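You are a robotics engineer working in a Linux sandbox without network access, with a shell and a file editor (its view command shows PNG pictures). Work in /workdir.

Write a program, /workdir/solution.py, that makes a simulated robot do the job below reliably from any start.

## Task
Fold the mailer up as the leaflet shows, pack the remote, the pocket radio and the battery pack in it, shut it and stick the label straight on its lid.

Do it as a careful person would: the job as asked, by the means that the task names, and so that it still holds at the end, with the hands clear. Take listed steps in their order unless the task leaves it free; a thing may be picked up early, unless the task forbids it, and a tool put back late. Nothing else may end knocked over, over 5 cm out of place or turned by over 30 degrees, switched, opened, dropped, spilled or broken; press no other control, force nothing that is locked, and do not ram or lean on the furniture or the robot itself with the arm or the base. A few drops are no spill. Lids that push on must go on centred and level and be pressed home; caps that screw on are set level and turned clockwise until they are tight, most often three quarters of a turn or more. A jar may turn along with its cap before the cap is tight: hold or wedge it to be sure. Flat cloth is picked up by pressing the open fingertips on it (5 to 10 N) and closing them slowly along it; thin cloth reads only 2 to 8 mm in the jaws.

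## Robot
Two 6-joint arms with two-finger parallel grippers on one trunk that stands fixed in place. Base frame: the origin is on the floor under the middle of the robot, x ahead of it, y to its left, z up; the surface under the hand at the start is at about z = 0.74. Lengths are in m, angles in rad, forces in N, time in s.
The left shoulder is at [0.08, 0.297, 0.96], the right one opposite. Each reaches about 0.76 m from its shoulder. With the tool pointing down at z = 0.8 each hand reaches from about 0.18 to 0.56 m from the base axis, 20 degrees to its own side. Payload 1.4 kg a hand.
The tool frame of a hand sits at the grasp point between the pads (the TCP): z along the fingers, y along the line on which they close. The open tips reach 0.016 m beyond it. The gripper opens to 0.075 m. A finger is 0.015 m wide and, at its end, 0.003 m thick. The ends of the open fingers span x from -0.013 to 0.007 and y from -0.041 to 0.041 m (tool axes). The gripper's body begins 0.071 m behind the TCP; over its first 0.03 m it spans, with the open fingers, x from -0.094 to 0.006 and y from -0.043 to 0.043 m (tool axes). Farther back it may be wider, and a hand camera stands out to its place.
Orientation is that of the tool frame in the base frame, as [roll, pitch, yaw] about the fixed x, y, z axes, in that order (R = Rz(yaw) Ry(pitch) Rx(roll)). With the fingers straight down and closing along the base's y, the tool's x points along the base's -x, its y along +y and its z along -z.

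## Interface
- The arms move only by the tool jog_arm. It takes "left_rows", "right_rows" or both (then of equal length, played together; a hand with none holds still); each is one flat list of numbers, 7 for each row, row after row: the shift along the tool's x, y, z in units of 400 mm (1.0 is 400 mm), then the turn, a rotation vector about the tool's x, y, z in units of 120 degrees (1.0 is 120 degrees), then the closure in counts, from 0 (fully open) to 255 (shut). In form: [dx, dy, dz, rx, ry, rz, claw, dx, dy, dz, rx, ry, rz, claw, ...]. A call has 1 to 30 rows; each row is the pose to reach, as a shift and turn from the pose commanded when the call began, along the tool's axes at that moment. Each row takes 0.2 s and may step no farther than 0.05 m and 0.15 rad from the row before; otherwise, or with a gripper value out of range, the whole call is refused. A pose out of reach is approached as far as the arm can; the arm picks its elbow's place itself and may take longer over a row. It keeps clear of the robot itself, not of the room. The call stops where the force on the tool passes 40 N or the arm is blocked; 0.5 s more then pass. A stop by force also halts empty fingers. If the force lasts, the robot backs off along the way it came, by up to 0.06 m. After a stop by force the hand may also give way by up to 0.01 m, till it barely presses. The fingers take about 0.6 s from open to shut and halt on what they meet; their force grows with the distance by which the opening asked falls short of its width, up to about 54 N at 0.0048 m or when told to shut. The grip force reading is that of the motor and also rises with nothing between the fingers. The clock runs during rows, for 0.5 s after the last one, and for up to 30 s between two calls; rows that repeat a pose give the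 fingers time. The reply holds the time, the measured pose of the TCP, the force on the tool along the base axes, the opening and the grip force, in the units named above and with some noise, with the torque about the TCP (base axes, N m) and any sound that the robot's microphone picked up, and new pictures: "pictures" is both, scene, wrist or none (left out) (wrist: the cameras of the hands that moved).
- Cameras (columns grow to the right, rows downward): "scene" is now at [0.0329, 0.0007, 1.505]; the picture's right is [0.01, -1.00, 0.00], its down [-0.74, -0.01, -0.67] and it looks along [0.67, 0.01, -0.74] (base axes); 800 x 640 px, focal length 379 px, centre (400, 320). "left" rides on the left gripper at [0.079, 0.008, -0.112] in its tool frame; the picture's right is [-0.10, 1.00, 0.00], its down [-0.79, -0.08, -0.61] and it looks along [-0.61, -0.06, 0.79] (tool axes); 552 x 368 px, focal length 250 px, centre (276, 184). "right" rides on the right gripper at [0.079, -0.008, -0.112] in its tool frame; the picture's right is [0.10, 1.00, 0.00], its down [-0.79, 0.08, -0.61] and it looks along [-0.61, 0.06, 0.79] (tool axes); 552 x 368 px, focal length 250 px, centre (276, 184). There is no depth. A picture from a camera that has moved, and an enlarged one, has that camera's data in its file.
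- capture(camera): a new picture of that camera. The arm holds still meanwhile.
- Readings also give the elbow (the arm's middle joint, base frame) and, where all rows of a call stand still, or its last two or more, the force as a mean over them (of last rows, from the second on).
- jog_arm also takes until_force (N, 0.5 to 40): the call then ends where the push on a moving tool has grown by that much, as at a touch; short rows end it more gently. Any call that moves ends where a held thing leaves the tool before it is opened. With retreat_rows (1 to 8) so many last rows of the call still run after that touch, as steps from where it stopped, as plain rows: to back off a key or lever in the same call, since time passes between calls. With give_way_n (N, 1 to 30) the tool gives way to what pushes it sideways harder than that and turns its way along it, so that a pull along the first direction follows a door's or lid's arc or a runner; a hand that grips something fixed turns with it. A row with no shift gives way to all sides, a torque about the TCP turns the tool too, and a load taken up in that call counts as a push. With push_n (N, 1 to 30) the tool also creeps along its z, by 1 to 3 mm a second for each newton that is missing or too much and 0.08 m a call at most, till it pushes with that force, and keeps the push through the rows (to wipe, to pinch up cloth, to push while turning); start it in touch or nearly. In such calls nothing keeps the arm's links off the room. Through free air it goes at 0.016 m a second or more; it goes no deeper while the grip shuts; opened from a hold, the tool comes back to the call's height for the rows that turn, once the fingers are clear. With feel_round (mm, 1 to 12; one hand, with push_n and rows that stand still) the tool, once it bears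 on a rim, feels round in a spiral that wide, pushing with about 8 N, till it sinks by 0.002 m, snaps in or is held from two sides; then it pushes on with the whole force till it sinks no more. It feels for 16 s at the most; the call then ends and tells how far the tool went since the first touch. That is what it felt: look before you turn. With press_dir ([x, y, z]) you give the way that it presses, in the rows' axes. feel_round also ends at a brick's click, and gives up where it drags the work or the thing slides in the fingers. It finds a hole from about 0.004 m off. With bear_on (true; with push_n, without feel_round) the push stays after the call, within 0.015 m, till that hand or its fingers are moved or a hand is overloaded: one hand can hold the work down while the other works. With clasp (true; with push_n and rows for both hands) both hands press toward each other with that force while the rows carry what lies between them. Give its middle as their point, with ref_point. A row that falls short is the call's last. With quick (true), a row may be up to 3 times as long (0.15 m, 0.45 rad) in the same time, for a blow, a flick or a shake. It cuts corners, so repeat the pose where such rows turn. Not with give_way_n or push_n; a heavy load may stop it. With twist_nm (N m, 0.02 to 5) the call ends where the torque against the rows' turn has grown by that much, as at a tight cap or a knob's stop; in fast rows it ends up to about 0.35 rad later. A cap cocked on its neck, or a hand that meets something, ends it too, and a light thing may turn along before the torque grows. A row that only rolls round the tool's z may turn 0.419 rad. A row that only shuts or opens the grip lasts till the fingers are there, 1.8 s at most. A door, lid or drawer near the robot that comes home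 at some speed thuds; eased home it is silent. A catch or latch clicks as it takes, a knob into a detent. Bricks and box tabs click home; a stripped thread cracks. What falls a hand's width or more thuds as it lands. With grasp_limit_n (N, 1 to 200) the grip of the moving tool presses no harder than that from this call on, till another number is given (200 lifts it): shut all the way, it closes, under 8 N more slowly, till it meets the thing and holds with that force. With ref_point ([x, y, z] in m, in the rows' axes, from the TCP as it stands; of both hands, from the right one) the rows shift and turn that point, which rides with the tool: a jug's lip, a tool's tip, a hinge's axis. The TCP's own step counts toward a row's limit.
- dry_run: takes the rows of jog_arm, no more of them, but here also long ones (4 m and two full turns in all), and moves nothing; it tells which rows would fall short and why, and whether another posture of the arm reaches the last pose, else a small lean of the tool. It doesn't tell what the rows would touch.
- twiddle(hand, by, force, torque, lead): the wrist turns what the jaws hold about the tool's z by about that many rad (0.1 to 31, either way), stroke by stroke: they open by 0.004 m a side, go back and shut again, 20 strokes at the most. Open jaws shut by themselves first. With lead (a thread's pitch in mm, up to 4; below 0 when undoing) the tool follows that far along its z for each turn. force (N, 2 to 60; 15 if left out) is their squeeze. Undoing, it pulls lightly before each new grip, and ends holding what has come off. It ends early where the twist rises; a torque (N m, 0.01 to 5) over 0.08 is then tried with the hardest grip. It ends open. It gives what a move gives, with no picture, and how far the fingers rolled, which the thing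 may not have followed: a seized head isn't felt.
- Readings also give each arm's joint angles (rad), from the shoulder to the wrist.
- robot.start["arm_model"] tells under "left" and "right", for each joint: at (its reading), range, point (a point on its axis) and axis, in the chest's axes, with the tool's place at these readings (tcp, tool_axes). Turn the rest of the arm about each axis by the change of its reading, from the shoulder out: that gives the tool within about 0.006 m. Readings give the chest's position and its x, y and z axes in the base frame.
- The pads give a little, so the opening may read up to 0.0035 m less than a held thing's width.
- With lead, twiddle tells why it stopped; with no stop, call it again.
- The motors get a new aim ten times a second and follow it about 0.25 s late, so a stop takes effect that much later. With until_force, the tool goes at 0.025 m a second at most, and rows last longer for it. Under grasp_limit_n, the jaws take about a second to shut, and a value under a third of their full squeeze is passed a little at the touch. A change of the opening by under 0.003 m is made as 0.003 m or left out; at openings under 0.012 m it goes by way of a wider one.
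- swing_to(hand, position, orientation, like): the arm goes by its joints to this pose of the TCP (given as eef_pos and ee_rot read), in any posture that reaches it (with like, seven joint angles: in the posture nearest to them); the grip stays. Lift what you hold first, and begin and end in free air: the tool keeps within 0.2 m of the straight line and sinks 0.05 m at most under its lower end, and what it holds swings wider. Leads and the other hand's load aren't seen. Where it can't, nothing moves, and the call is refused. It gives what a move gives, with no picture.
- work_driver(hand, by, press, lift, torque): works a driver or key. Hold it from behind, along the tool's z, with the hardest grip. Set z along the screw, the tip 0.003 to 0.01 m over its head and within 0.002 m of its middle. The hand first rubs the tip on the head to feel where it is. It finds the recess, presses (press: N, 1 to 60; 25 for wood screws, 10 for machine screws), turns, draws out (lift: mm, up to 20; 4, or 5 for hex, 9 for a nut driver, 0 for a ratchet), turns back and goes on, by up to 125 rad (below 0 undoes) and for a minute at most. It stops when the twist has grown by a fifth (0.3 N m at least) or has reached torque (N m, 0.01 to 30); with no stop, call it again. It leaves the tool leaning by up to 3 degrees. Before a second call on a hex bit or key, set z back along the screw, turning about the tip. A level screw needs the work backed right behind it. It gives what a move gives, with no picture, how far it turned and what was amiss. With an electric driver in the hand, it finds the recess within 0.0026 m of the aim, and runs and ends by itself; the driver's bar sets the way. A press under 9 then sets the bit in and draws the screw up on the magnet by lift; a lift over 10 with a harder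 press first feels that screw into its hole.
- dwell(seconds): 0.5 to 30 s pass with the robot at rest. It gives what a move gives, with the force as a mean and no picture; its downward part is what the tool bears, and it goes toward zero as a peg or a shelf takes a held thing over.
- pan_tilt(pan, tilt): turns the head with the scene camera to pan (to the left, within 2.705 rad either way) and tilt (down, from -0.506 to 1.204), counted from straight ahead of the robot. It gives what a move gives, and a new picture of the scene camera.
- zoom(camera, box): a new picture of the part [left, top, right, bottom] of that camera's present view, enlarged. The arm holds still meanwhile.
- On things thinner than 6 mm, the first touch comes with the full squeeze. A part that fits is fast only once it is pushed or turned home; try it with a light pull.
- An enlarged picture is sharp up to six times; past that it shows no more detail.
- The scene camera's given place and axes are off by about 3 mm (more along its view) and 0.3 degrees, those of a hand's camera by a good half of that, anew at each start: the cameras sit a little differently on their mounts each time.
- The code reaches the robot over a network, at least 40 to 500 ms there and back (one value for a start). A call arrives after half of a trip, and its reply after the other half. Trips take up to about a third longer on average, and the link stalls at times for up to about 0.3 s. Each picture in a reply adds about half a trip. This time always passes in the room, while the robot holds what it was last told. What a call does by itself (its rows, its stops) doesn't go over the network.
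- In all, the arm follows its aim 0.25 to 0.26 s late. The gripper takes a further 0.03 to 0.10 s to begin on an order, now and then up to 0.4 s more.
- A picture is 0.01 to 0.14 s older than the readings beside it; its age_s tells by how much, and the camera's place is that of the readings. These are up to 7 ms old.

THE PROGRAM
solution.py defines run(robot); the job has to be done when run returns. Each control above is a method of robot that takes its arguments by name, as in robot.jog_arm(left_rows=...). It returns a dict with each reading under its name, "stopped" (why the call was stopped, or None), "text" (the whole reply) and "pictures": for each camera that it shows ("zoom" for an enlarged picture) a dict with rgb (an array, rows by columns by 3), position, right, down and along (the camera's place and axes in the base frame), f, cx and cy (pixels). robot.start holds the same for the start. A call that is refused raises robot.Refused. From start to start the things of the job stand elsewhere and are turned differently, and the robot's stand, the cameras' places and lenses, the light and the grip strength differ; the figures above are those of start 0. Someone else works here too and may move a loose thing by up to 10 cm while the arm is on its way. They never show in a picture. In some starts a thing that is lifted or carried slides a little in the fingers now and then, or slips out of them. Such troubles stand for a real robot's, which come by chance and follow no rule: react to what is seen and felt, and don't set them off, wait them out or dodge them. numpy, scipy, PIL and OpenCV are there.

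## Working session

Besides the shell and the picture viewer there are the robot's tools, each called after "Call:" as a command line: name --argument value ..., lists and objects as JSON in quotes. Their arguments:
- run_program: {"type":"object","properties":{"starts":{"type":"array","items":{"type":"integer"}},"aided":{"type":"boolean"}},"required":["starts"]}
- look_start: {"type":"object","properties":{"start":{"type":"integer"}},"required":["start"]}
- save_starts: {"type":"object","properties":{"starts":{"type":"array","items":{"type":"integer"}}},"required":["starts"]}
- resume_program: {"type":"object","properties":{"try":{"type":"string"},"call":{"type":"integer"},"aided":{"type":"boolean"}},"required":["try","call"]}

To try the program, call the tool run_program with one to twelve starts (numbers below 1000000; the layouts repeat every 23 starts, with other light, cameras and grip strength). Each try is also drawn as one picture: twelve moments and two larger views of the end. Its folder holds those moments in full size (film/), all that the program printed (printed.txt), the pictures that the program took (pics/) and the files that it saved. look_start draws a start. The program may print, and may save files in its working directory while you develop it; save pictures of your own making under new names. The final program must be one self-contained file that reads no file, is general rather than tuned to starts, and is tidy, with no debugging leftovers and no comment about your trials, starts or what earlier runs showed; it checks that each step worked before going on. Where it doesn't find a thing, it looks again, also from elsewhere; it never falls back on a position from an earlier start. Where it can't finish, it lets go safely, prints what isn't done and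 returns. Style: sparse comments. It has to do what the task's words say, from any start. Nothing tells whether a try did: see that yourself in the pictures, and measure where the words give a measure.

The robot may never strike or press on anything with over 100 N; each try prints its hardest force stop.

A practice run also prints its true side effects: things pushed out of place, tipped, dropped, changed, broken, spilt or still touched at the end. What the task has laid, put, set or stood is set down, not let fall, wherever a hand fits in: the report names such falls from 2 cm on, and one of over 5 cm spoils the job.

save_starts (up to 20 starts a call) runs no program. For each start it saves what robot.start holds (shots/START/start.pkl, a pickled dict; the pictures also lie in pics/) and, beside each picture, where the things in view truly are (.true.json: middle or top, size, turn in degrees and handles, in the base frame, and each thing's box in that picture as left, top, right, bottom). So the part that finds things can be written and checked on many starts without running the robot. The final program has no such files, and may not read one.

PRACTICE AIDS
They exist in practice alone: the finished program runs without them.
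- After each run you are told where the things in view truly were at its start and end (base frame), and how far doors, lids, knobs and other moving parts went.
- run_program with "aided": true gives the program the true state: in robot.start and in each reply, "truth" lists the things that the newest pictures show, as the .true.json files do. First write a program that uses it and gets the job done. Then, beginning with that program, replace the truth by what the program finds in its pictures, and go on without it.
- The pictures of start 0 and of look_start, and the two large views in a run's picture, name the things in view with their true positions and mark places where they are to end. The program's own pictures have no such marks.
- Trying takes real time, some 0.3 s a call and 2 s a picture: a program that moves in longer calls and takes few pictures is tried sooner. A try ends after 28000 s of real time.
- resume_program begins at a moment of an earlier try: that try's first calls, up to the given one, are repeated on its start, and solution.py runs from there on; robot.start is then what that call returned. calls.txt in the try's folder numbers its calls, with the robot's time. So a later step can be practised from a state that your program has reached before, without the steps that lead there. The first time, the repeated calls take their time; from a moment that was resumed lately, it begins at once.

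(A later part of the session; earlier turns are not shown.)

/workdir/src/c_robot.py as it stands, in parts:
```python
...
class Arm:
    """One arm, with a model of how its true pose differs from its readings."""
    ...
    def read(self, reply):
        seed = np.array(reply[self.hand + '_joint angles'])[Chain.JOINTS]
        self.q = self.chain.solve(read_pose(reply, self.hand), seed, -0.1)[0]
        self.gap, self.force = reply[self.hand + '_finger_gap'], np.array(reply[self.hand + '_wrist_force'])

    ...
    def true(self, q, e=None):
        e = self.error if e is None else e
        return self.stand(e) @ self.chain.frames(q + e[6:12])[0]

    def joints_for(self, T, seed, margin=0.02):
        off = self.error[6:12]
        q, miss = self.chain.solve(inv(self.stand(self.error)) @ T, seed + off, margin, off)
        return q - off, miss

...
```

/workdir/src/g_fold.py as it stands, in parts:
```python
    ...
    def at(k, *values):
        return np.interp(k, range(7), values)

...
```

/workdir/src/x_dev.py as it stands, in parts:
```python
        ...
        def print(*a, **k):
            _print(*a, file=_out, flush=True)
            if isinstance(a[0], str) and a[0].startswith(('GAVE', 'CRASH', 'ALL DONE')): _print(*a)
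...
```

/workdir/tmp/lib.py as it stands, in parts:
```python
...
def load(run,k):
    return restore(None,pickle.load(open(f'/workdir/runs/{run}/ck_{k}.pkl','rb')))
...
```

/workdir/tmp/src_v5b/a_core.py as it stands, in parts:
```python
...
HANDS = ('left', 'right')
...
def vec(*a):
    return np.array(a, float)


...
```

```bash
cd /workdir && cat src/h_shut.py src/i_pack.py; cat tmp/fake2.py
```

```text
# ---------------------------------------------------------------- the lid
def twist(job, arm, panel, point, directions, most):
    """Take a panel by its faces and turn it about its crease, as far as the wrist allows."""
    bot, holder = job.bot, other(job, arm)
    first, lid = job.angles.get(panel, 0), job.angles.get('lid', 0)

    def state(angle):
        return {panel: angle, 'lid': np.interp(angle, (first, first + 40), (lid, 0))}

    def held(angle, direction, flip, back=0):
        return by_faces(job, panel, state(angle), point, direction, flip, back)
    arc, beside = np.linspace(first, 0.88 * most - 10, 7), holder.balls(holder.q, holder.gap)
    option, _ = choose(job, arm, lambda *o: [held(first, *o, 0.045)] + [held(a, *o) for a in arc], (directions, (1, -1)),
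                       [{panel: a} for a in (first, *arc)], 0.003, beside, 'a fold of the lid', [panel])
    last = arc[-1]
    while last < most:
        q = arm.joints_for(held(last + 2, *option), arm.chain.at, -0.3)[0]
        balls = arm.balls(q, 0)
        if arm.slack(q) < 0.06 or min(gap_to_balls(balls, beside).min(), gap_to_blocks(balls, blocks(job, skip=[panel])).min()) < 0.002:
            break
        last += 2
    go(job, arm, held(first, *option, 0.045), claw_for(0.05))
    bot.move({arm: held(first, *option)})
    bot.grip({arm: SHUT}, grasp_limit_n=200)
    say(job, arm, f'{panel} held {arm.gap}')
    bot.move({arm: [held(a, *option) for a in np.linspace(first, last, 10)[1:]]}, speed=0.12)
    say(job, arm, f'{panel} {last}')
    bot.wait(4)
    job.angles.update(state(0.57 * last))
    bot.move({arm: [held(a, *option) for a in np.linspace(last, 0.58 * last, 5)[1:]]})
    bot.grip({arm: claw_for(0.025)})
    bot.move({arm: held(0.58 * last, *option, 0.05)})


def pinch_wing(job, arm):
    """With one finger behind the lid, the hand pushes its wing over and squeezes it, so that it stays turned in."""
    bot, holder = job.bot, other(job, arm)
    wing = 'wing' + side_of(job, arm)[1]

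    def pinch(angle, tilt, roll, out=0, gap=None):
        gap = gap or (40 * sin(angle) + 8) / 1000
        return inward(job, arm, (92 + 40 * cos(angle) + out, 70 - 500 * gap, 140), 180, tilt, roll), claw_for(gap)
    first = job.angles[wing] - 8
    option, _ = choose(job, arm, lambda *o: [pinch(first, *o, 22)[0], pinch(160, *o)[0]], ((55, 62, 48, 40), (0, 180)), [{}, {}], 0.03, holder.balls(holder.q, 0),
                       'a wing', [wing])
    go(job, arm, *pinch(first, *option, 22))
    for part in ((first, 75, 90), (110, 130), (145, 160)):
        bot.move({arm: [pinch(a, *option) for a in part]}, speed=0.08, rest=2)
        say(job, arm, f'pinch {part[-1]} {arm.gap}')
    bot.wait(5)
    bot.move({arm: [pinch(145, *option, 0, 0.04), pinch(125, *option, 0, 0.075)]}, speed=0.05, rest=2)
    bot.move({arm: pinch(65, *option, 22, 0.075)}, speed=0.12)
    job.look(**{wing: 90})


def fold_wing(job, arm):
    s, letter = side_of(job, arm)
    if job.angles['wing' + letter] < 50:
        twist(job, arm, 'wing' + letter, (s * 120, 203), [-90 - s * tilt for tilt in (70, 62, 55)], 130)
    pinch_wing(job, arm)


def fold_flap(job, arm):
    twist(job, arm, 'flap', (30, 282), (-135, -120, -150), 100)


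def fingertip_on(job, arm, panel, y, lean, side, roll, **angles):
    """Shut fingertips on the middle line of a panel's outer face; the hand leans to its own side and toward the front."""
    T = inward(job, arm, job.on(panel, 0, y, 0, **angles), 180, side, roll)
    return touching(hinge(apply(T, [0, 0, TIP]), job.way(1, 0, 0), rad(lean)) @ T, job.normal(panel, **angles))


def shut_lid(job):
    """The left hand leads the lid down by its flap and tucks the flap in behind the front wall, while the right bears on the lid's hinge."""
    bot, left, right = job.bot, job.left, job.right
    first = job.angles['lid'], job.angles['flap']
    lead = np.linspace(first, (max(45, first[0] + 2), 64), 5)
    tuck = [(max(lid, lead[-1, 0]), flap) for lid, flap in ((48, 78), (50, 92), (52, 104), (54, 113), (56, 114), (62, 113), (68, 112), (73, 108))]
    trimming = 0.8 * job.B[:3, 1:3] @ job.B[:3, 1:3].T

    def pusher(lid, flap, more, *turn):
        return fingertip_on(job, left, 'flap', 293, np.interp(lid + flap, (50, 120, 180), (0, 10, 45)) + more, *turn, lid=lid, flap=flap)

    def presser(lid, more, *turn):
        return fingertip_on(job, left, 'lid', 225, 25 + more, *turn, lid=lid)

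    def brace(lid, *turn):
        return fingertip_on(job, right, 'lid', 151, *turn, lid=lid)

    def on_flap(lid, flap):
        return pusher(lid, flap, *lefts), np.interp(flap, (45, 64, 92, 114), (1, 2.5, 7, 9)) * job.normal('flap', lid=lid, flap=flap)

    def bearing(lid, force):
        return right.pressing(brace(lid, *rights), force * job.normal('lid', lid=lid + 8))
    arc = [lead[-1], *tuck[1::2]]
    states = [{'lid': lid, 'flap': flap} for lid, flap in arc]
    lefts, swept = choose(job, left, lambda *o: [pusher(*p, *o) for p in (first, *arc)] + [presser(90, *o)], ((0, 8, -8), (30, 38, 20, 46), (0, 180)),
                          [{}, *states, {'lid': 90, 'flap': 90}], name='the tuck flap')
    rights, _ = choose(job, right, lambda *o: [shifted(brace(lid, *o), h * UP) for lid, h in ((45, 0.03), (45, 0), (90, 0))],
                       ((10, 20, 0, -10), (30, 38, 20, 46), (0, -45, 180)), [{'lid': lid} for lid in (45, 45, 90)], 0, swept[1:], 'the lid')
    go(job, left, shifted(pusher(*first, *lefts), -0.02 * job.normal('flap')), SHUT)
    for lid, flap in lead:
        bot.steer({left: on_flap(lid, flap)}, trimming, speed=0.08)
        say(job, left, f'lead {lid:.0f} {flap:.0f} trim {_f(left.trim * 1e3)}')
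    job.angles.update(states[0])
    go(job, right, shifted(brace(lid, *rights), 0.02 * UP), SHUT)
    bot.move({right: [brace(lid, *rights), bearing(lid, 2)]}, speed=0.08)
    for lid, flap in tuck:
        bot.steer({left: on_flap(lid, flap)}, trimming, {right: bearing(lid, np.interp(flap, (70, 92, 106), (3, 8, 15)))}, speed=0.06)
        say(job, left, f'tuck {lid:.0f} {flap} trim {_f(left.trim * 1e3)}')
        say(job, right, '    ')
    bot.move({left: [pusher(73, 99, *lefts), shifted(pusher(73, 99, *lefts), job.way(0, -0.025, 0.028))], right: bearing(74, 14)}, speed=0.06)
    job.angles.update(lid=72, flap=98)
    go(job, left, presser(60, *lefts))
    say(job, left, 'over')
    bot.move({left: [presser(80, *lefts), left.pressing(presser(90, *lefts), -8 * UP)], right: [bearing(80, 10), brace(85, *rights)]}, speed=0.06)
    bot.move({right: shifted(brace(85, *rights), 0.05 * UP)})
    bot.wait(5)
    say(job, left, 'home')
    bot.move({left: [presser(lid, *lefts) for lid in (90, 75, 55)]}, speed=0.1)
    job.angles.update(lid=58, flap=45)
    job.free_view()
    job.look(failed={'lid': 56, 'flap': 45}, lid=90, flap=90)


# ---------------------------------------------------------------- the things to pack
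# Where each thing goes in the box (mm), and how far the hand leans toward the front to keep off the walls.
PACKING = {'remote': (0, 37, 17), 'radio': (28, -19, -9), 'battery pack': (-52, -21, -6)}


def thing_grip(F, pitch, flip, at, above=0.0):
    """The pose that holds a thing lying at F by its long sides."""
    along = vec(sin(pitch), 0, -cos(pitch))
    T = tool_at(vec(at, 0, 0.003 + 0.0065 * abs(sin(pitch))), along, flip * np.cross(along, vec(0, 1, 0)))
    return shifted(F @ T, above * UP)


def plan_shift(job, name, goal):
    """How to take a thing so that it can be set down at the goal: the turn of its frame in the grasp, and the grip."""
    size, F = SIZES[name], job.places[name]

    def turn(quarters, lean, skew):
        return pose(p=size[1] / 2 * abs(sin(lean)) * UP / 2) @ pose(rot([0, 0, rad(90 * quarters + skew)]) @ rot([rad(lean), 0, 0]))

    def stroke(quarters, lean, skew, *grip):
        return [thing_grip(G, *grip, h) for G, h in ((F @ turn(quarters, lean, skew), 0.06), (F @ turn(quarters, lean, skew), 0), (goal, 0.1), (goal, 0))]
    quarters = (0, 1, 2, 3) if size[0] < 0.06 else (0, 2)
    for leans, skews, ats, least in (((0,), (0,), (0,), -0.012), ((0, 10, -10), (0, 14, -14), (0, -0.2 * size[0], 0.2 * size[0]), -0.018)):
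        try:
            option, _ = choose(job, job.left, stroke, (quarters, leans, skews, (0, 12, -12, 24, -24, 34, -34, 43, -43), (1, -1), ats),
                               gap=size[1] + 0.008, name='the ' + name, skip=[name], least=least)
            return turn(*option[:3]), option[3:]
        except Trouble:
            pass
    return None, None


def draw_near(job, name):
    """A fingertip behind one end of a thing draws that end toward the shoulder."""
    arm, size, F = job.left, SIZES[name], job.places[name]
    away = np.sign(F[:3, 1] @ (F[:3, 3] - arm.chain.point[0]))

    def stroke(end, tilt, roll):
        tip = apply(F, [end * (size[0] / 2 - 0.016), away * (size[1] / 2 + 0.008 + size[2] * sin(tilt) / cos(tilt)), 0.006])
        azimuth = azimuth_from(arm, tip)
        T = tool_at(tip, heading(azimuth, tilt), heading(azimuth, tilt - 90)) @ pose(rot([0, 0, rad(roll)]))
        return [shifted(T, up * UP - back * heading(azimuth, 90)) for back, up in ((0, 0.035), (0, 0), (0.075, 0), (0.065, 0.04))]
    option, _ = choose(job, arm, stroke, ((1, -1, 0), (30, 15, 38, 46, 54), (0, 90, -90)), name='the ' + name, skip=[name])
    way = stroke(*option)
    go(job, arm, way[0], SHUT)
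    job.bot.move({arm: way[1:]}, speed=0.08)


def holds(arm, name):
    return abs(arm.gap + 0.001 - SIZES[name][1]) < 0.007


def take(job, name, goal):
    """Pick a thing up; gives its grip, or None if it has to be looked for again."""
    bot, arm, size = job.bot, job.left, SIZES[name]
    turn, grip = plan_shift(job, name, goal)
    if grip is None:
        draw_near(job, name)
        return None
    F = job.places[name]
    view = bot.hand_view(arm, go(job, arm, thing_grip(F @ turn, *grip, 0.06), claw_for(min(0.075, size[1] + 0.026)), pictures='wrist'))
    seen = job.spot(view, name, F[:3, 3])
    audit_thing(job, view, name, seen)
    if seen is not None:
        spin = wrap(yaw_of(seen) - yaw_of(F), np.pi / 2 if size[0] < 0.06 else np.pi)
        if np.linalg.norm(seen[:3, 3] - F[:3, 3]) > 0.035 or abs(spin) > rad(12):
            return None
        F = flat_pose(*seen[:2, 3], yaw_of(F) + spin / 2)
    bot.move({arm: [thing_grip(F @ turn, *grip, h) for h in (0.025, 0.001)]}, speed=0.1)
    bot.settle({arm: thing_grip(F @ turn, *grip)}, 0.002, 1)
    bot.grip({arm: SHUT}, grasp_limit_n=35)
    say(job, arm, f'gripped {name} {arm.gap}')
    if not holds(arm, name):
        bot.grip({arm: OPEN})
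    bot.move({arm: thing_grip(F @ turn, *grip, 0.035)}, speed=0.1)
    return grip if holds(arm, name) else None


def set_down(job, name, goal, grip, height):
    """Carry the held thing over the goal, see how it sits in the fingers, and set it down."""
    bot, arm, size = job.bot, job.left, SIZES[name]
    in_hand, radius = inv(thing_grip(np.eye(4), *grip)), size[2] / 2 + 0.002
    load = balls_at(in_hand, [(x * (size[0] / 2 - radius), y * (size[1] / 2 - radius), size[2] / 2) for x in (-1, -0.5, 0, 0.5, 1) for y in (-1, 1)], radius)
    del job.things[name]
    view = bot.hand_view(arm, go_laden(job, arm, thing_grip(goal, *grip, height), load, pictures='wrist'))
    if holds(arm, name):
        mask = robot_mask(view, [arm], 3)
        view.T = flat_pose(0.4, 0, 0) @ inv(arm.now @ in_hand) @ view.T
        seen = find_thing(view, mask, name, (0.28, -0.1), (0.52, 0.1))
        slid = 0 if seen is None else np.clip(seen[0, 3] - 0.4, -0.04, 0.04)
        audit_thing(job, view, name, seen, slid)
        grip = (*grip[:2], grip[2] - slid)
        bot.move({arm: [thing_grip(goal, *grip, h) for h in (height - 0.01, 0.02)]}, speed=0.1)
        bot.settle({arm: thing_grip(goal, *grip, 0.018)}, 0.002, 1)
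        bot.move({arm: shifted(arm.aim, -0.02 * UP)}, speed=0.04, rest=1)
        say(job, arm, f'set {name} {arm.gap}')
    bot.move({arm: (shifted(arm.now, 0.001 * UP), claw_for(size[1] + 0.008))}, rest=3)
    bot.move({arm: [shifted(arm.aim, h * UP) for h in (0.025, height)]}, speed=0.1)


def parking_places(job, name, busy):
    """Free places on the table, the handiest first."""
    size, F, shoulder = SIZES[name], job.places[name], job.left.chain.point[0]
    outline = np.array([(x, y, 0) for x in np.linspace(-0.5, 0.5, 5) for y in (-0.5, 0.5)]) * size
    others, found = [block for n, block in job.things.items() if n != name], []
    for x in np.arange(0.3, 0.58, 0.02):
        for y in np.arange(0.1, job.high[1], 0.02):
            for yaw in rad([0, 45, 90, 135]):
                P = apply(flat_pose(x, y, yaw), outline)
                balls = np.c_[P + 0.005 * UP, np.zeros(len(P))]
                room = min((P[:, :2] - job.low).min() - 0.025, (job.high - P[:, :2]).min() - 0.025, gap_to_blocks(balls, others).min() - 0.035, gap_to_balls(balls, busy).min() - 0.008)
                reach = np.hypot(x - shoulder[0], y - shoulder[1])
                found.append((-300 * min(room, 0) + 4 * max(reach - 0.42, 0) + np.hypot(x - F[0, 3], y - F[1, 3]) + 0.03 * abs(wrap(yaw - yaw_of(F), np.pi)), x, y, yaw))
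    return [flat_pose(*f[1:]) for f in sorted(found)[:12]]


def in_the_way(job, name, busy):
    return gap_to_blocks(busy, [job.things[name]]).min() < 0


def clear_away(job, busy):
    """Move the things out of the space that `busy` fills with balls."""
    for name in sorted(PACKING, key=lambda n: -job.places[n][1, 3]):
        for attempt in range(7):
            if not in_the_way(job, name, busy):
                break
            goal = parking_places(job, name, busy)[attempt // 2]
            grip = take(job, name, goal)
            if grip:
                set_down(job, name, goal, grip, 0.045)
                job.note(name, goal)
            job.free_view()
            job.search(name)
        else:
            raise Trouble(f'the {name} could not be moved out of the way')


def packed(job, name):
    return (abs(apply(inv(job.B), job.places[name][:3, 3])[:2]) < (0.09, 0.06)).all()


def seek_in_box(job, name):
    view = job.bot.overview(corners(job.B, job.angles))
    mask = robot_mask(view, job.bot.arms)
    fill_hull(mask, view, apply(panel_frames(job.B, job.angles)['front'], PLATES[1]), 1)
    F = find_thing(view, mask, name, job.B[:2, 3] - 0.12, job.B[:2, 3] + 0.12, z=TABLE + CARD)
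    audit_thing(job, view, name, F)
    return F is not None and job.note(name, F) is not None


def pack(job, name):
    x, y, lean = PACKING[name]
    for _ in range(6):
        job.search(name)
        if packed(job, name):
            return
        goal = job.B @ pose(rot([rad(lean), 0, 0]), (x / 1000, y / 1000, CARD + SIZES[name][1] / 2 * abs(sin(lean))))
        grip = take(job, name, goal)
        if grip:
            set_down(job, name, goal, grip, 0.095)
        job.free_view()
        job.look()
        if grip and seek_in_box(job, name) and packed(job, name):
            return
    raise Trouble(f'the {name} is not in the mailer')
"""kinematic dry run of the whole job:  python3 tmp/fake2.py START [first last]"""
import sys,os,pickle,glob,numpy as np,time
exec(''.join(open(f).read() for f in sorted(glob.glob('/workdir/src/[a-x]_*.py'))))
os.makedirs('/tmp/fake',exist_ok=True); os.chdir('/tmp/fake')
N=int(sys.argv[1])
class Refused(Exception): pass
class Fake:
    Refused=Refused
    def __init__(s):
        s.start=pickle.load(open(f'/workdir/shots/{N}/start.pkl','rb')); s.arms={h:Arm(s.start,h) for h in HANDS}
        s.order={h:a.order.copy() for h,a in s.arms.items()}; s.q={h:a.q.copy() for h,a in s.arms.items()}; s.claw={h:0 for h in HANDS}; s.t=0; s.n=0; s.pics=0
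    def reply(s,dt):
        s.t+=dt+0.3; r=dict(clock=s.t,stopped=None,text='',pictures={})
        for h in HANDS:
            T=s.arms[h].chain.frames(s.q[h])[0]
            r[h+'_eef_pos']=T[:3,3].tolist(); r[h+'_ee_rot']=Rotation.from_matrix(T[:3,:3]).as_euler('xyz').tolist()
            r[h+'_joint angles']=np.insert(s.q[h],2,0).tolist(); r[h+'_finger_gap']=max(0.002,round(0.075*(1-s.claw[h]/255),4)); r[h+'_wrist_force']=[0,0,0]; r[h+'_gripper_force']=0
        for k in ('scene','zoom','left','right'): r['pictures'][k]=s.start['pictures']['scene']
        return r
    def check(s):
        A,B=(s.arms[h].balls(s.q[h],0.075*(1-s.claw[h]/255)) for h in HANDS)
        jm=min(np.minimum(s.q[h]-a.chain.range[:,0],a.chain.range[:,1]-s.q[h]).min() for h,a in s.arms.items())
        T=[job.things[n] for n in ('feeder','leaflet','wall') if n in job.things]
        for h,X in zip(HANDS,(A,B)):
            g=gap_to_blocks(X,FIXED[1:])
            if g.min()<-0.006 and os.environ.get('V'): print('     STAND',s.n,h,g.argmin(),(X[g.argmin()]*1e3).round(),'tip',(apply(s.arms[h].true(s.q[h]),[0,0,TIP])*1e3).round())
            if T:
                g=gap_to_blocks(X,T)
                if g.min()<-0.006 and os.environ.get('V'): print('     THING',s.n,h,g.argmin(),(X[g.argmin()]*1e3).round(),'%.0f'%(g.min()*1e3),'tip',(apply(s.arms[h].true(s.q[h]),[0,0,TIP])*1e3).round())
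        return [jm*1e2,1e3*gap_to_balls(A,B).min(),1e3*gap_to_blocks(np.vstack([A,B]),FIXED[1:]).min(),1e3*gap_to_blocks(np.vstack([A,B]),T).min() if T else 99]
    def jog_arm(s,**k):
        s.n+=1; rows={h:np.reshape(k[h+'_rows'],(-1,7)) for h in HANDS if h+'_rows' in k}; n=len(next(iter(rows.values()))); assert n<=30
        O=dict(s.order); C=[]
        for i in range(n):
            for h,r in rows.items():
                T=O[h]@pose(rot(r[i,3:6]*rad(120)),r[i,:3]*0.4); d,a=apart(T,s.order[h])
                if d>0.05 or a>0.15: print('   FAKE refused step',h,i,d,a)
                s.order[h]=T; s.q[h],m=s.arms[h].chain.solve(T,s.q[h]); s.claw[h]=r[i,6]
                if m>0.002: print('   FAKE miss',h,i,m)
            if i%2==0 or i==n-1: C.append(s.check())
        c=np.min(C,0)
        if c[0]<1.5 or c[1:].min()<2: print('   call',s.n,'rows',n,list(rows),'joint %.0f arms %.0f stand %.0f things %.0f'%tuple(c),'<<<<<<')
        return s.reply(0.2*n+0.5)
    def __getattr__(s,name):
        if name.startswith('_'): raise AttributeError
        def f(**k): s.n+=1; return s.reply(k.get('seconds',0))
        return f
d=pickle.load(open(f'/workdir/runs/{"048" if N<12 else "057"}_start{N}/survey.pkl','rb'))
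TR={t['name'].replace('pocket ',''):t for w in d['views'].values() for t in w['truth'] or []}
def get_ready(job):
    job.park(); job.B=d['B']; w=d['views']['all']; v=View.__new__(View); v.__dict__.update(w['view']); v.table=table_tint([v])
    job.bot.overview=lambda *a: v
    job.measure_room()
    for n in SIZES: job.note(n,shifted(flat_pose(*TR[n]['centre'][:2],rad(TR[n]['yaw'])),0.075*UP*(n=='label')))
    print('low',job.low,'high',job.high)
def look(job,failed=None,**e):
    job.angles.update(e); job.bot.robot.pics+=1; job.bot.clicks=2
    if 'last_goal' in globals() and last_goal is not None: pass
Job.get_ready=get_ready; Job.look=look
def search(job,n): return job.note(n,job.places[n])
Job.search=search; Job.spot=lambda job,view,name,near=None,z=None: label_goal(job) if z else None
find_thing=lambda *a,**k: None
holds=lambda arm,name: True
robot_mask=lambda *a: 0
audit_thing=lab=peek=say=checkpoint=lambda *a,**k: None
_sd=set_down
def set_down(job,name,goal,*a):
    _sd(job,name,goal,*a); job.places[name]=flat_pose(*goal[:2,3],yaw_of(goal)); print('  SET',name,goal[:2,3])
def seek_in_box(job,name): job.note(name,job.places[name]); return True
_dn=draw_near
def draw_near(job,name):
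    _dn(job,name); F=job.places[name]; job.places[name]=flat_pose(*(F[:2,3]-0.035*unit((F[:3,3]-job.left.chain.point[0])[:2])),yaw_of(F)); print('  DREW',name)
_ins=insist
def insist(job,what,place,holder,action,least):
    bring(job,place,holder); action[0](job,*action[1:])
_tw=twist
def twist(job,arm,panel,*a):
    h=other(job,arm); b=h.balls(h.joints_for(h.held,h.q)[0],0)
    print('  FAKE holder vs',panel,'%.0f'%(1e3*min(gap_to_blocks(b,panel_blocks(job.B,{**job.angles,'lid':l,panel:x},[n for n in PANELS if n not in (panel,'lid')])).min() for x in range(0,110,10) for l in (0,4))))
    _tw(job,arm,panel,*a)
f=Fake(); job=Job(f); t0=time.time()
dev_run(f,0,int(sys.argv[2]) if len(sys.argv)>2 else 99,job)
print('sim time %.0f calls %d looks %d cpu %.0f'%(f.t,f.n,f.pics,time.time()-t0))
```

```bash
cd /workdir && cat tmp/ed.py && python3 - <<'E'
import pickle,numpy as np
s=pickle.load(open('shots/11/start.pkl','rb'))
print(np.array(s['arm_model']['right']['range']), s['arm_model']['right']['at'])
E
cat src/d_track.py src/e_survey.py src/f_slide.py
```

```text
def sub(f,a,b,n=1):
    f='/workdir/src/'+f+'.py'; s=open(f).read(); assert s.count(a)>=1,(f,a); s=s.replace(a,b) if n==0 else s.replace(a,b,n); open(f,'w').write(s)
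def cut(f,start,end,new=''):
    f='/workdir/src/'+f+'.py'; s=open(f).read(); i=s.index(start); j=s.index(end,i) if end else len(s); open(f,'w').write(s[:i]+new+s[j:])
[[-2.58309  3.01942]
 [-1.53589  2.05949]
 [ 0.       0.     ]
 [ 0.03491  3.05433]
 [-1.53589  1.53589]
 [ 0.03491  3.10669]
 [-2.05949  2.05949]] [0.85347, 0.46408, 0.0, 1.35176, 1.32889, 1.57516, 0.84928]


# ---------------------------------------------------------------- following the mailer's folds
FOLDS = list(PANELS)[1:]
FLUTED = 0.06
RIM_POINTS, RIM_NORMALS, RIM_IS_CUT = (np.concatenate([r[i] for r in RIMS.values()]) for i in range(3))
RIM_PANEL = np.concatenate([[k] * len(r[0]) for k, r in enumerate(RIMS.values())])
PLATES = [np.array([(*p, z) for p in panel[3] for z in (0, CARD)]) for panel in PANELS.values()]


def hangs_on(name, fold):
    return name is not None and (name == fold or hangs_on(PANELS[name][0], fold))


CARRIES = np.array([[hangs_on(name, fold) for fold in FOLDS] for name in PANELS])
LEVER = np.array([np.linalg.norm(np.cross(RIM_POINTS[CARRIES[RIM_PANEL, k]] - PANELS[n][1], PANELS[n][2]), axis=1).max() for k, n in enumerate(FOLDS)])


class Tracker:
    """Fits the mailer to one picture, by its outline and by the flutes that show in its cut edges.

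    A state is the mailer's x, y and yaw, followed by the angle of each fold in rad."""

    def __init__(self, view, mask, middle):
        self.view, self.mask = view, mask
        self.scale = view.f / np.linalg.norm(middle - view.T[:3, 3])
        self.colour = looks_like(view, 'card')
        self.card = self.colour * (1 - mask)
        light = cv2.GaussianBlur(tints(view)[1], (0, 0), 0.0003 * self.scale)
        a, b = (cv2.Sobel(light, cv2.CV_32F, *d) * self.scale / 8000 for d in ((1, 0), (0, 1)))
        aa, bb, ab = (cv2.GaussianBlur(m, (0, 0), 0.0013 * self.scale) for m in (a * a, b * b, a * b))
        self.flutes = np.sqrt(np.maximum((aa + bb) / 2 - np.hypot((aa - bb) / 2, ab), 0)) * (cv2.blur(self.colour, (5, 5)) > -0.3)

    def frames(self, x):
        return np.array(list(panel_frames(flat_pose(*x[:3]), dict(zip(FOLDS, np.degrees(x[3:])))).values()))

    def shape(self, F):
        shape = np.zeros(self.card.shape, np.uint8)
        for T, plate in zip(F, PLATES):
            cv2.fillConvexPoly(shape, cv2.convexHull(np.round(8 * self.view.project(apply(T, plate))).astype(np.int32)), 1, shift=3)
        return shape

    def rims(self, F):
        """Middles of the rims, their outward normals and the panels' normals."""
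        R = F[RIM_PANEL, :3, :3]
        return np.einsum('nij,nj->ni', R, RIM_POINTS + CARD / 2 * UP) + F[RIM_PANEL, :3, 3], np.einsum('nij,nj->ni', R, RIM_NORMALS), R[:, :, 2]

    def in_view(self, uv):
        return (self.view.sample(self.mask, uv[:, None])[:, 0] < 0.01) & (uv > 4).all(1) & (uv < [self.view.w - 5, self.view.h - 5]).all(1)

    def open_cuts(self, F, P, N):
        """Which rim points lie on cut edges that face the camera and are not hidden."""
        eye = self.view.T[:3, 3]
        rays = P - eye
        rays /= np.linalg.norm(rays, axis=1)[:, None]
        index = np.flatnonzero(RIM_IS_CUT & ((N * rays).sum(1) < -0.45) & self.in_view(self.view.project(P)))
        for k, (T, panel) in enumerate(zip(F, PANELS.values())):
            start, along = (P[index] - T[:3, 3]) @ T[:3, :3], rays[index] @ T[:3, :3]
            back = (start[:, 2] - CARD / 2) / (along[:, 2] + 1e-9)
            hit = start[:, :2] - back[:, None] * along[:, :2]
            index = index[~((back > 0.003) & (RIM_PANEL[index] != k) & (hit > panel[3].min(0)).all(1) & (hit < panel[3].max(0)).all(1))]
        return index

    def score(self, x):
        """How well a state fits, in square millimetres of the picture."""
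        F = self.frames(x)
        shape = self.shape(F)
        P, N, _ = self.rims(F)
        uv = self.view.project(P[self.open_cuts(F, P, N)])
        flutes = (np.minimum(self.view.sample(self.flutes, uv[:, None]) / FLUTED, 1) - 0.4).sum() if len(uv) else 0
        return cv2.mean(self.card, shape)[0] * cv2.countNonZero(shape) * (1000 / self.scale) ** 2 + 50 * flutes

    def locate(self, x, reach, turns):
        """Shift and turn the whole mailer to where its outline fits best."""
        k = 0.003 * self.scale
        pad, best = int(reach / 0.003), (-np.inf, x)
        card = cv2.copyMakeBorder(cv2.resize(self.card, None, fx=1 / k, fy=1 / k, interpolation=cv2.INTER_AREA), *[pad] * 4, cv2.BORDER_CONSTANT, value=0)
        distance = np.hypot(*np.mgrid[-pad:pad + 1, -pad:pad + 1])
        middle = self.view.project(vec(*x[:2], TABLE + 0.03))
        for turn in turns:
            y = x + np.r_[0, 0, turn, 0 * x[3:]]
            shape = cv2.resize(self.shape(self.frames(y)).astype(np.float32), None, fx=1 / k, fy=1 / k, interpolation=cv2.INTER_AREA)
            _, value, _, cell = cv2.minMaxLoc(cv2.matchTemplate(card, shape, cv2.TM_CCORR) - 4 * distance - 100 * abs(turn))
            y[:2] = self.view.on_plane(middle + k * (np.array(cell) - pad), TABLE + 0.03)[:2]
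            best = max(best, (value, y), key=lambda b: b[0])
        return best[1]

    def scan(self, x, prior, spread):
        """Try each fold in turn over the angles that it may have."""
        for k in np.flatnonzero(spread[3:] * LEVER > 0.003) + 3:
            step = 0.004 / LEVER[k - 3]
            count = min(int(3 * spread[k] / step), 20)
            tries = np.repeat([x], 2 * count + 2, 0)
            tries[1:, k] = prior[k] + np.linspace(-3, 3, 2 * count + 1) * spread[k]
            x = max(tries, key=lambda y: self.score(y) - 25 * ((y[k] - prior[k]) / spread[k]) ** 2)
        return x

    def measure(self, x, reach):
        """For rim points: how far the picture's edge lies off (mm), whether one was found, and how they move with the state."""
        view, F = self.view, self.frames(x)
        P, N, U = self.rims(F)
        shape, along, rays = self.shape(F), np.cross(U, N), P - view.T[:3, 3]
        across = np.cross(along, rays)
        across /= np.linalg.norm(across, axis=1)[:, None]
        uv, n = image_normals(view, P, along, across)
        half = CARD / 2 * np.where(RIM_IS_CUT, abs((across * U).sum(1)), 0.8)[:, None] * self.scale
        steps = np.arange(-reach, reach + 1e-6, 0.0004) * self.scale
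        found = []
        for s in (-1, 1):
            beyond, within = (view.sample(shape, (uv + s * n * (half + d * self.scale))[:, None])[:, 0] for d in (0.0015, -0.0015))
            i = np.flatnonzero((beyond == 0) & (within == 1) & self.in_view(uv))
            if len(i):
                offset, strength = edge_search(view, self.colour, (uv + s * n * half)[i], s * n[i], reach * self.scale, self.mask)
                found.append((i, s * offset, strength > 0.7))
        i = self.open_cuts(F, P, N)
        if len(i):
            profile = view.sample(self.flutes, uv[i, None] + n[i, None] * steps[:, None]) * (1 - 0.3 * (steps / steps[-1]) ** 2)
            peak = profile.argmax(1)
            found.append((i, steps[peak], (profile.max(1) > 0.6 * FLUTED) & (peak > 0) & (peak < len(steps) - 1)))
        i, offset, seen = (np.concatenate(part) for part in zip(*found)) if found else (np.zeros(0, int),) * 3
        pivots, axes = (np.array([T[:3] @ np.r_[PANELS[name][k], k == 1] for T, name in zip(F[1:], FOLDS)]) for k in (1, 2))
        turning = np.einsum('nkj,nj->nk', np.cross(axes, P[i, None] - pivots), across[i]) * CARRIES[RIM_PANEL[i]]
        J = np.c_[across[i, :2], np.cross(P[i] - F[0, :3, 3], across[i])[:, 2], turning]
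        return 1000 * offset / self.scale, seen.astype(bool), 1000 * J

    def refine(self, x, prior, spread, reaches):
        """The fitted state, its uncertainty, and the share of the edges in view that fit it."""
        for reach in reaches:
            offset, seen, J = self.measure(x, reach)
            step = np.zeros(len(x))
            for _ in range(4):
                weight = seen / (1 + ((offset - J @ step) / (350 * reach)) ** 2) / 4
                H = J.T * weight @ J + np.diag(spread ** -2.0)
                step = np.linalg.solve(H, J.T @ (weight * offset) + (prior - x) / spread ** 2)
            x = x + step
        return x, np.sqrt(np.diag(np.linalg.inv(H))), np.sum(seen & (abs(offset - J @ step) < 1.6)) / (len(seen) + 10)

    def fit(self, prior, spread, reach=0.03, turns=(0, -0.05, 0.05)):
        """The best of several tries, from different first guesses: its score, and what `refine` tells."""
        def guesses():
            located = self.locate(prior, reach, turns)
            yield located
            yield prior
            yield self.locate(self.scan(located, prior, spread), reach, turns)
            for d in ((0.01, 0), (-0.01, 0), (0, 0.01), (0, -0.01)):
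                yield located + np.r_[d, 0 * prior[2:]]
        best = (-np.inf,)
        for k, x in enumerate(guesses()):
            for reaches in ((0.008, 0.006, 0.004), (0.005, 0.004, 0.003, 0.003)):
                x, doubt, share = self.refine(self.scan(x, prior, spread), prior, spread, reaches)
            best = max(best, (self.score(x) - 25 * np.sum(((x - prior) / spread) ** 2), x, doubt, share), key=lambda b: b[0])
            if best[3] > (0.88, 0.82, 0.75)[min(k, 2)]:
                break
        return best


# ---------------------------------------------------------------- getting ready
FEEDER = vec(0.12, 0.118, 0.075)


def rest_pose(arm):
    return tool_at(vec(0.2, arm.side * (0.47 if arm.side > 0 else 0.42), 0.98), -UP, vec(-1, -0.8 * arm.side, 0))


def corners(B, angles):
    F = panel_frames(B, angles)
    return np.vstack([apply(F[n], np.c_[p[3], np.zeros(len(p[3]))]) for n, p in PANELS.items()])


def azimuth_from(arm, point):
    d = point - arm.chain.point[0]
    return np.degrees(np.arctan2(d[1], d[0]))


class Job:
    def __init__(self, robot):
        self.bot = Robot(robot)
        self.left, self.right = self.bot.arms
        self.B, self.angles, self.locked, self.holder = None, dict.fromkeys(FOLDS, 0.0), set(), None
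        self.things, self.places, self.stations, self.tries = {}, {}, {}, 0

    def at(self, x, y, z):
        """A point given in mm in the mailer's frame."""
        return apply(self.B, vec(x, y, z) / 1000)

    def way(self, *d):
        """A vector given along the mailer's axes."""
        return self.B[:3, :3] @ vec(*d)

    def on(self, panel, x, y, z, **angles):
        """Where a point of the flat blank is now, or at the given angles; in mm in the mailer's frame."""
        return apply(panel_frames(np.eye(4), {**self.angles, **angles})[panel], vec(x, y, z) / 1000) * 1000

    def normal(self, panel, **angles):
        return panel_frames(self.B, {**self.angles, **angles})[panel][:3, 2]

    def half_width(self, s):
        return 105 if self.angles.get('outer' + 'LR'[s > 0], 0) > 30 else 238

    def tool(self, tip, azimuth, tilt, roll=0.0):
        """Tool pose in the mailer's frame; at roll 0 the camera trails under the hand, at 90 it is on its left."""
        T = tool_at(vec(*tip) / 1000, heading(azimuth, tilt), heading(azimuth, tilt - 90))
        return self.B @ T @ pose(rot([0, 0, rad(roll)]))

    def tip_of(self, arm):
        return apply(inv(self.B), arm.tip) * 1000

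    def park(self, *arms):
        self.bot.travel({a: rest_pose(a) for a in arms or self.bot.arms})

    def survey(self):
        """Find the blank, and level the head camera on it."""
        bot = self.bot
        self.park()
        for target in (vec(0.44, 0, TABLE), vec(0.44, 0.25, TABLE), vec(0.44, -0.25, TABLE)):
            view = bot.turn_head(target)
            view.table = bot.table = table_tint([view])
            B = find_blank(view, robot_mask(view, bot.arms))
            if B is None:
                continue
            view = bot.overview(corners(B, {}))
            mask = robot_mask(view, bot.arms, 15)
            T, _, share = camera_from_blank(view, B, mask, (40, 25, 15, 8, 4, 3), (0.1, 0.1))
            if share > 0.6:
                seen = view.T @ inv(T) @ B
                self.B = flat_pose(*view.on_plane(view.project(seen[:3, 3]), TABLE)[:2], yaw_of(seen))
                bot.head_fix = self.B @ inv(seen)
                print('blank', self.B[:3, 3], np.degrees(yaw_of(self.B)), 'fix', seen[:3, 3] - self.B[:3, 3], np.degrees(rotvec(bot.head_fix[:3, :3])), share)
                return
        raise Trouble('the flat mailer was not found')

    def sight(self, arm, view, reaches, doubt):
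        T, cov, share = camera_from_blank(view, self.B, robot_mask(view, self.bot.arms, 8), reaches, doubt)
        if share > 0.75:
            cov = cov + np.diag([0.002 ** 2] * 3 + [0.0005 ** 2] * 3)
            return arm.q, T, np.linalg.cholesky(np.linalg.inv(cov)).T

    def learn_arm(self, arm):
        """Look at the blank from several postures and fit the arm's errors."""
        bot, views, arm.sights = self.bot, [], []
        middle = apply(self.B, [0, 0.05, 0]) * 0.5 + vec(0.4, 0, TABLE) * 0.5
        for dx, dy, z, tilt, swing, roll in ((-0.04, 0.10, 0.95, 0, 0, 0), (0.02, 0.02, 0.90, 15, 15, 50), (0.03, -0.06, 0.87, 30, 0, 85),
                                             (-0.08, -0.04, 0.85, 10, -25, 30), (-0.09, 0.08, 0.86, 10, -30, -40),
                                             (0.0, 0.05, 0.85, 25, 10, -85), (0.06, 0.11, 0.88, 20, -20, -45), (-0.02, 0.0, 0.92, 12, 20, 0)):
            tip = vec(middle[0] + dx, middle[1] + arm.side * dy, z)
            azimuth = azimuth_from(arm, tip)
            reach = np.linalg.norm((tip - arm.chain.point[0])[:2])
            out = heading(azimuth, 90)
            along = rot(out * rad(swing * arm.side)) @ heading(azimuth, max(tilt, 250 * (reach - 0.44)))
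            T = tool_at(tip, along, -out) @ pose(rot([0, 0, rad(roll * arm.side)]))
            T = arm.true(arm.joints_for(T, arm.chain.at, 0.08)[0])
            view = bot.hand_view(arm, bot.travel({arm: (T, OPEN)}, pictures='wrist'))
            views.append(view)
            sight = self.sight(arm, view, (36, 28, 20, 12, 8, 5, 3) if len(arm.sights) < 2 else (12, 8, 5, 3), (0.2, 0.03))
            if sight:
                arm.sights.append(sight)
                arm.calibrate()
        arm.fingertips, arm.table = find_fingertips(arm, views), table_tint(views)
        misfit = arm.calibrate()
        print(arm.hand, len(arm.sights), len(arm.fingertips), 'rms', misfit.std(), 'base', arm.error[:6] * 1e3, np.degrees(arm.error[6:]), 'cam', (inv(arm.mount) @ arm.camera)[:3, 3] * 1e3)
        if len(arm.sights) < 4:
            raise Trouble(f'the {arm.hand} hand camera did not see the mailer')

    def measure_room(self):
        """The table's edges, the wall at its right end, and the leaflet."""
        view = self.bot.overview()
        self.low, self.high = find_table(view, robot_mask(view, self.bot.arms))
        self.things['wall'] = pose(p=(0.5, self.low[1] - 1.01, 1)), vec(1, 1, 1)
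        self.things['leaflet'] = find_leaflet(view) or (pose(p=(1.78, 0, 1)), vec(1, 1, 1))

    def get_ready(self):
        self.survey()
        self.measure_room()
        for name in ('label', *PACKING):
            self.search(name)
        for arm in self.bot.arms:
            B = self.B
            self.learn_arm(arm)
            self.park(arm)
            self.look()
            if not near_to(B, self.B, 0.004, 1.2):
                raise Trouble('the mailer has moved')
            self.B = B

    def note(self, name, F):
        """Keep a thing's place, and the block that the hands must avoid."""
        if name == 'label':
            F = F @ pose(rot([0, 0, np.pi * (F[0, 1] < 0)]))
            self.things['feeder'] = F @ pose(p=(0, 0.027, -FEEDER[2] / 2)), FEEDER / 2
        else:
            self.things[name] = F @ pose(p=SIZES[name] * UP / 2), SIZES[name] / 2
        self.places[name] = F
        return F

    def spot(self, view, name, near=None, z=None):
        """Find a thing in a picture: anywhere on the table, or near a place."""
        low, high = self.low, np.minimum(self.high, [0.85, 1])
        if near is not None:
            low, high = np.maximum(low, near[:2] - 0.17), np.minimum(high, near[:2] + 0.17)
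        shun = [self.things[n] for n in ('leaflet', 'feeder')[:1 + (name != 'label')] if n in self.things and self.things[n][1][0] < 0.5]
        z = z or TABLE + FEEDER[2] * (name == 'label')
        return find_thing(view, robot_mask(view, self.bot.arms, 6), name, low, high, shun, z)

    def free_view(self):
        for arm in self.bot.arms:
            if arm is not self.holder and apart(arm.now, rest_pose(arm))[0] > 0.05:
                go(self, arm, rest_pose(arm))

    def search(self, name):
        """Look for a thing from above; failing that with the hands away, and then by a hand camera."""
        bot, arm = self.bot, self.right if name == 'label' else self.left
        middle = vec(0.48, 0.3 * arm.side, TABLE)

        def views():
            half = middle + block_corners(vec(0.5, 0.7, 0))
            yield bot.overview(half, 0)
            self.free_view()
            yield bot.overview(half, 0)
            yield bot.overview()
            for dy in (0, 0.15, -0.15):
                go(self, arm, pointing(arm, middle + vec(-0.14, dy, 0.22)), OPEN)
                yield bot.hand_view(arm)
        for view in views():
            F = self.spot(view, name)
            audit_thing(self, view, name, F)
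            if F is not None:
                return self.note(name, F)
        raise Trouble(f'the {name} was not found')

    def belief(self, expected):
        """The state that the mailer should have, and its spread."""
        doubts = {n: 6 if abs(a) > 8 or n in ('lid', 'wingL', 'wingR') else 2 for n, a in self.angles.items()}
        doubts.update({n: 0.5 for n in self.locked})
        doubts.update({n: np.clip(abs(a - self.angles[n]) / 3, 14, 20) for n, a in expected.items()})
        angles = {**self.angles, **expected}
        return np.r_[self.B[:2, 3], yaw_of(self.B), rad([angles[n] for n in FOLDS])], np.r_[0.02, 0.02, 0.1, rad([doubts[n] for n in FOLDS])]

    def look(self, failed=None, **expected):
        """Fit the mailer anew. The folds named have just been worked on and should be near the angles given, or else near those in `failed`."""
        bot, outcomes = self.bot, [expected, {**expected, **failed}] if failed else [expected]
        beliefs = [self.belief(angles) for angles in outcomes]
        self.angles.update(outcomes[-1])
        for attempt, (margin, reach, turns) in enumerate(((0.1, 0.03, 1), (0.15, 0.06, 5), (0.45, 0.13, 12))):
            if attempt:
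                self.free_view()
            view = bot.overview(np.vstack([corners(self.B, {**self.angles, **angles}) for angles in outcomes]), margin)
            tracker, wider = Tracker(view, robot_mask(view, bot.arms, 4), self.at(0, 0, 40)), np.r_[2, 2, 2, [1.4] * len(FOLDS)] ** attempt
            fits = [tracker.fit(prior, spread * wider, reach, 0.05 * np.arange(-turns, turns + 1)) for prior, spread in beliefs]
            _, x, doubt, share = max(fits, key=lambda fit: fit[0])
            doubt = dict(zip(['x', 'y', 'yaw'] + FOLDS, doubt))
            clear = max(doubt['x'], doubt['y']) < 0.0015 and all(doubt[n] < rad(4) for n in expected if n[:3] not in ('top', 'inn', 'fla') and (n, expected[n]) != ('lid', 90))
            audit(self, view, *beliefs[0], x, expected, share, clear, attempt)
            if share > (0.72, 0.65, 0.55)[attempt] and (clear or attempt):
                self.B, self.angles = flat_pose(*x[:3]), dict(zip(FOLDS, np.degrees(x[3:])))
                return
        raise Trouble('the mailer is not seen as it should be')


# ---------------------------------------------------------------- laying the blank straight
def station(job, y, margin=0.1):
    """The mailer's pose square before the robot, its middle at least `margin` from the table's edge."""
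    return flat_pose(max(0.39, job.low[0] + margin), y, -np.pi / 2)


def outline_gap(B, obstacles, points=FLAT[0][::4]):
    """For points on the blank's outline, the gap to the nearest obstacle."""
    P = apply(B, points) + 0.004 * UP
    return gap_to_blocks(np.c_[P, np.zeros(len(P))], obstacles)


def work_place(job):
    """Where the blank is folded: as far left as the feeder asks, and short of the leaflet."""
    def clear(y):
        return all(outline_gap(station(job, y, margin), [job.things['feeder']]).min() > room for margin, room in ((0.145, 0.045), (0.1, 0.03)))
    B = station(job, next(filter(clear, np.linspace(0, 0.2, 21)), 0.2), 0.145)
    nearer = np.clip(0.03 - outline_gap(B, [job.things['leaflet']]).min(), 0, min(0.008, B[0, 3] - job.low[0] - 0.145))
    return shifted(B, vec(-nearer, 0, 0))


def slide_route(job, goal):
    """Poses of the blank from here to the goal that keep clear of what must stay in place."""
    obstacles = FIXED[1:] + [job.things[n] for n in ('feeder', 'leaflet', 'wall')]
    turn = wrap(yaw_of(goal) - yaw_of(job.B))
    n = int(max(abs(turn) / rad(8), apart(job.B, goal)[0] / 0.03)) + 2
    straight, yaws = np.linspace(job.B[:2, 3], goal[:2, 3], n + 1), yaw_of(job.B) + np.linspace(0, turn, n + 1)

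    def poses(x):
        return [flat_pose(*p, yaw) for p, yaw in zip(straight + np.pad(x.reshape(-1, 2), ((1, 1), (0, 0))), yaws)]

    def misfit(x):
        lack = [np.linalg.norm(np.maximum(0.025 - outline_gap(B, obstacles), 0)) for B in poses(x)[1:-1]]
        return np.r_[lack, 0.5 * np.diff(np.pad(x.reshape(-1, 2), ((1, 1), (0, 0))), axis=0).ravel()]
    return poses(least_squares(misfit, np.zeros(2 * n - 2), max_nfev=15).x)


def pointing(arm, tip):
    """A pose that points down at the tip, leaning as the arm's reach asks."""
    azimuth, reach = azimuth_from(arm, tip), np.linalg.norm((tip - arm.chain.point[0])[:2])
    tilt = max(0.0, 250 * (reach - 0.43))
    return tool_at(tip, heading(azimuth, tilt), heading(azimuth, tilt - 90))


def inner_points(angles):
    """Points well inside the blank's outline, on the panels that lie flat."""
    grid = np.stack(np.meshgrid(np.arange(-0.22, 0.23, 0.02), np.arange(-0.1, 0.3, 0.02)), -1).reshape(-1, 2)
    grid = grid[np.any([inside(PANELS[name][3], grid) for name, T in panel_frames(np.eye(4), angles).items() if T[2, 2] > cos(8)], 0)]
    grid = np.c_[grid, np.zeros(len(grid))]
    return grid[np.linalg.norm(grid[:, None] - FLAT[0], axis=2).min(1) > 0.024]


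def slide_grips(job, route):
    """Two points of the blank by which the hands can take it farthest along the route, and how far."""
    grid = inner_points(job.angles)
    P = np.array([apply(B, grid) for B in route])
    free = gap_to_blocks(np.concatenate([P + 0.07 * UP, np.full(P.shape[:2] + (1,), 0.075)], 2), [job.things['feeder']]) > 0
    reach = [np.linalg.norm((P - a.chain.point[0])[..., :2], axis=2) for a in job.bot.arms]
    good = [free & (r < 0.52) & (P[..., 0] > max(0.29, job.low[0] + 0.025)) & (a.side * P[..., 1] > -0.06) for a, r in zip(job.bot.arms, reach)]
    steps = np.cumprod(good[0][:, :, None] & good[1][:, None] & (P[:, :, None, 1] - P[:, None, :, 1] > 0.17), 0).sum(0)
    span = np.minimum(np.linalg.norm(grid[:, None] - grid, axis=2), 0.34)
    i, j = np.unravel_index(np.argmax(steps + 10 * span - 10 * (reach[0].max(0)[:, None] + reach[1].max(0)).clip(0.86)), steps.shape)
    if steps[i, j] < 2:
        raise Trouble('the hands cannot slide the mailer')
    return dict(zip(job.bot.arms, grid[[i, j]] + CARD * UP)), route[:steps[i, j]]


def slide_blank(job, goal):
    """Both hands press lightly on the blank and take it to the goal, stroke by stroke."""
    bot = job.bot

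    def press(arm, tip, force, along=vec(0, 0, 0)):
        return arm.pressing(pointing(arm, tip), force * (0.5 * along - UP))
    for _ in range(12):
        if near_to(job.B, goal, 0.012, 3.5):
            return
        grips, route = slide_grips(job, slide_route(job, goal)[:7])
        print('slide', {a.hand: g for a, g in grips.items()}, len(route), route[-1][:2, 3], np.degrees(yaw_of(route[-1])))
        ways = {a: np.array([apply(B, g) for B in route]) for a, g in grips.items()}
        # The card creeps under the fingertips, so they go a little farther than it is to.
        ways = {a: np.vstack([P, P[-1] + (P[-1] - P[-2]) * min(1, 0.006 / (np.linalg.norm(P[-1] - P[-2]) + 1e-6))]) for a, P in ways.items()}
        go_both(job, {a: (pointing(a, P[0] + 0.025 * UP), SHUT) for a, P in ways.items()})
        bot.move({a: [press(a, P[0] + 0.005 * UP, 0), press(a, P[0], 6)] for a, P in ways.items()}, speed=0.08)
        for a in ways: say(job, a, 'down')
        bot.move({a: [press(a, p, 6, d / (np.linalg.norm(d) + 0.001)) for p, d in zip(P, np.diff(P, axis=0, prepend=[2 * P[0] - P[1]]))]
                  for a, P in ways.items()}, speed=0.08)
        for a in ways: say(job, a, f'slid lag {(ways[a][-1] - a.tip) * 1e3}')
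        bot.move({a: [press(a, a.tip, 1), pointing(a, a.tip + 0.03 * UP)] for a in ways})
        job.B = blend(job.B, route[-1], 0.9)
        job.look()
    raise Trouble('the mailer could not be laid straight')
```

```bash
cd /workdir && cp -r src tmp/src_v6 && grep -n "chain.at" src/*.py | cut -c1-170 && python3 - <<'E'
import sys,glob,pickle,numpy as np
exec(''.join(open(f).read() for f in sorted(glob.glob('src/[a-w]_*.py'))))
rng=np.random.default_rng(0)
for N in (0,11,5):
  s=pickle.load(open(f'shots/{N}/start.pkl','rb'))
  for h in HANDS:
    a=Arm(s,h); 
    Q=rng.uniform([-1.2,-0.2,0.5,-1.45,0.2,-2.0],[1.2,1.7,2.6,1.5,2.9,2.0],(20000,6))
    T=a.true(Q); ok=(T[:,2,3]>0.74)&(T[:,2,3]<1.0)&(T[:,0,3]>0.2)&(T[:,2,2]<-0.2); T=T[ok]
    out=[]
    for seed in (a.chain.at,vec(0,0.3,1.5,1.2,1.57,0),vec(0,0.6,1.4,0.6,1.57,0),vec(0,0.8,1.4,0.3,1.57,0),vec(0,0.6,1.5,0,1.57,0)):
        q,m=a.joints_for(T,seed); out.append((m>0.001).mean().round(3))
    print(N,h,len(T),a.chain.at.round(2),out)
E
```

```text
src/c_robot.py:111:        self.q = self.chain.at
src/c_robot.py:344:            q, miss = arm.joints_for(goal, arm.chain.at)
src/e_survey.py:97:            T = arm.true(arm.joints_for(T, arm.chain.at, 0.08)[0])
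src/f_plan.py:18:    q, miss = arm.joints_for(np.array([stroke(*o) for o in options]), arm.chain.at)
src/f_plan.py:38:    goal, miss = arm.joints_for(T, arm.chain.at)
src/f_plan.py:101:        return gap_to_balls(arm.balls(arm.joints_for(T, arm.chain.at)[0], gap_for(claw)), beside.balls(beside.q, beside.gap)).min()
src/h_shut.py:19:        q = arm.joints_for(held(last + 2, *option), arm.chain.at, -0.3)[0]
src/k_run.py:18:    balls = job.right.balls(job.right.joints_for(np.array(poses), job.right.chain.at)[0], gap)
0 left 4023 [0.14 0.04 1.71 1.39 1.57 0.14] [np.float64(0.009), np.float64(0.01), np.float64(0.013), np.float64(0.014), np.float64(0.015)]
0 right 3972 [-0.34  0.11  1.82  1.2   1.58 -0.33] [np.float64(0.007), np.float64(0.007), np.float64(0.011), np.float64(0.013), np.float64(0.016)]
11 left 3998 [-0.95  0.39  1.45  1.29  1.58 -0.95] [np.float64(0.011), np.float64(0.007), np.float64(0.01), np.float64(0.012), np.float64(0.015)]
11 right 4058 [0.85 0.46 1.35 1.33 1.58 0.85] [np.float64(0.011), np.float64(0.006), np.float64(0.008), np.float64(0.008), np.float64(0.011)]
5 left 4019 [-0.7   0.06  1.78  1.29  1.59 -0.7 ] [np.float64(0.008), np.float64(0.007), np.float64(0.01), np.float64(0.014), np.float64(0.013)]
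5 right 4004 [0.61 0.4  1.44 1.3  1.57 0.61] [np.float64(0.009), np.float64(0.008), np.float64(0.01), np.float64(0.011), np.float64(0.014)]
```

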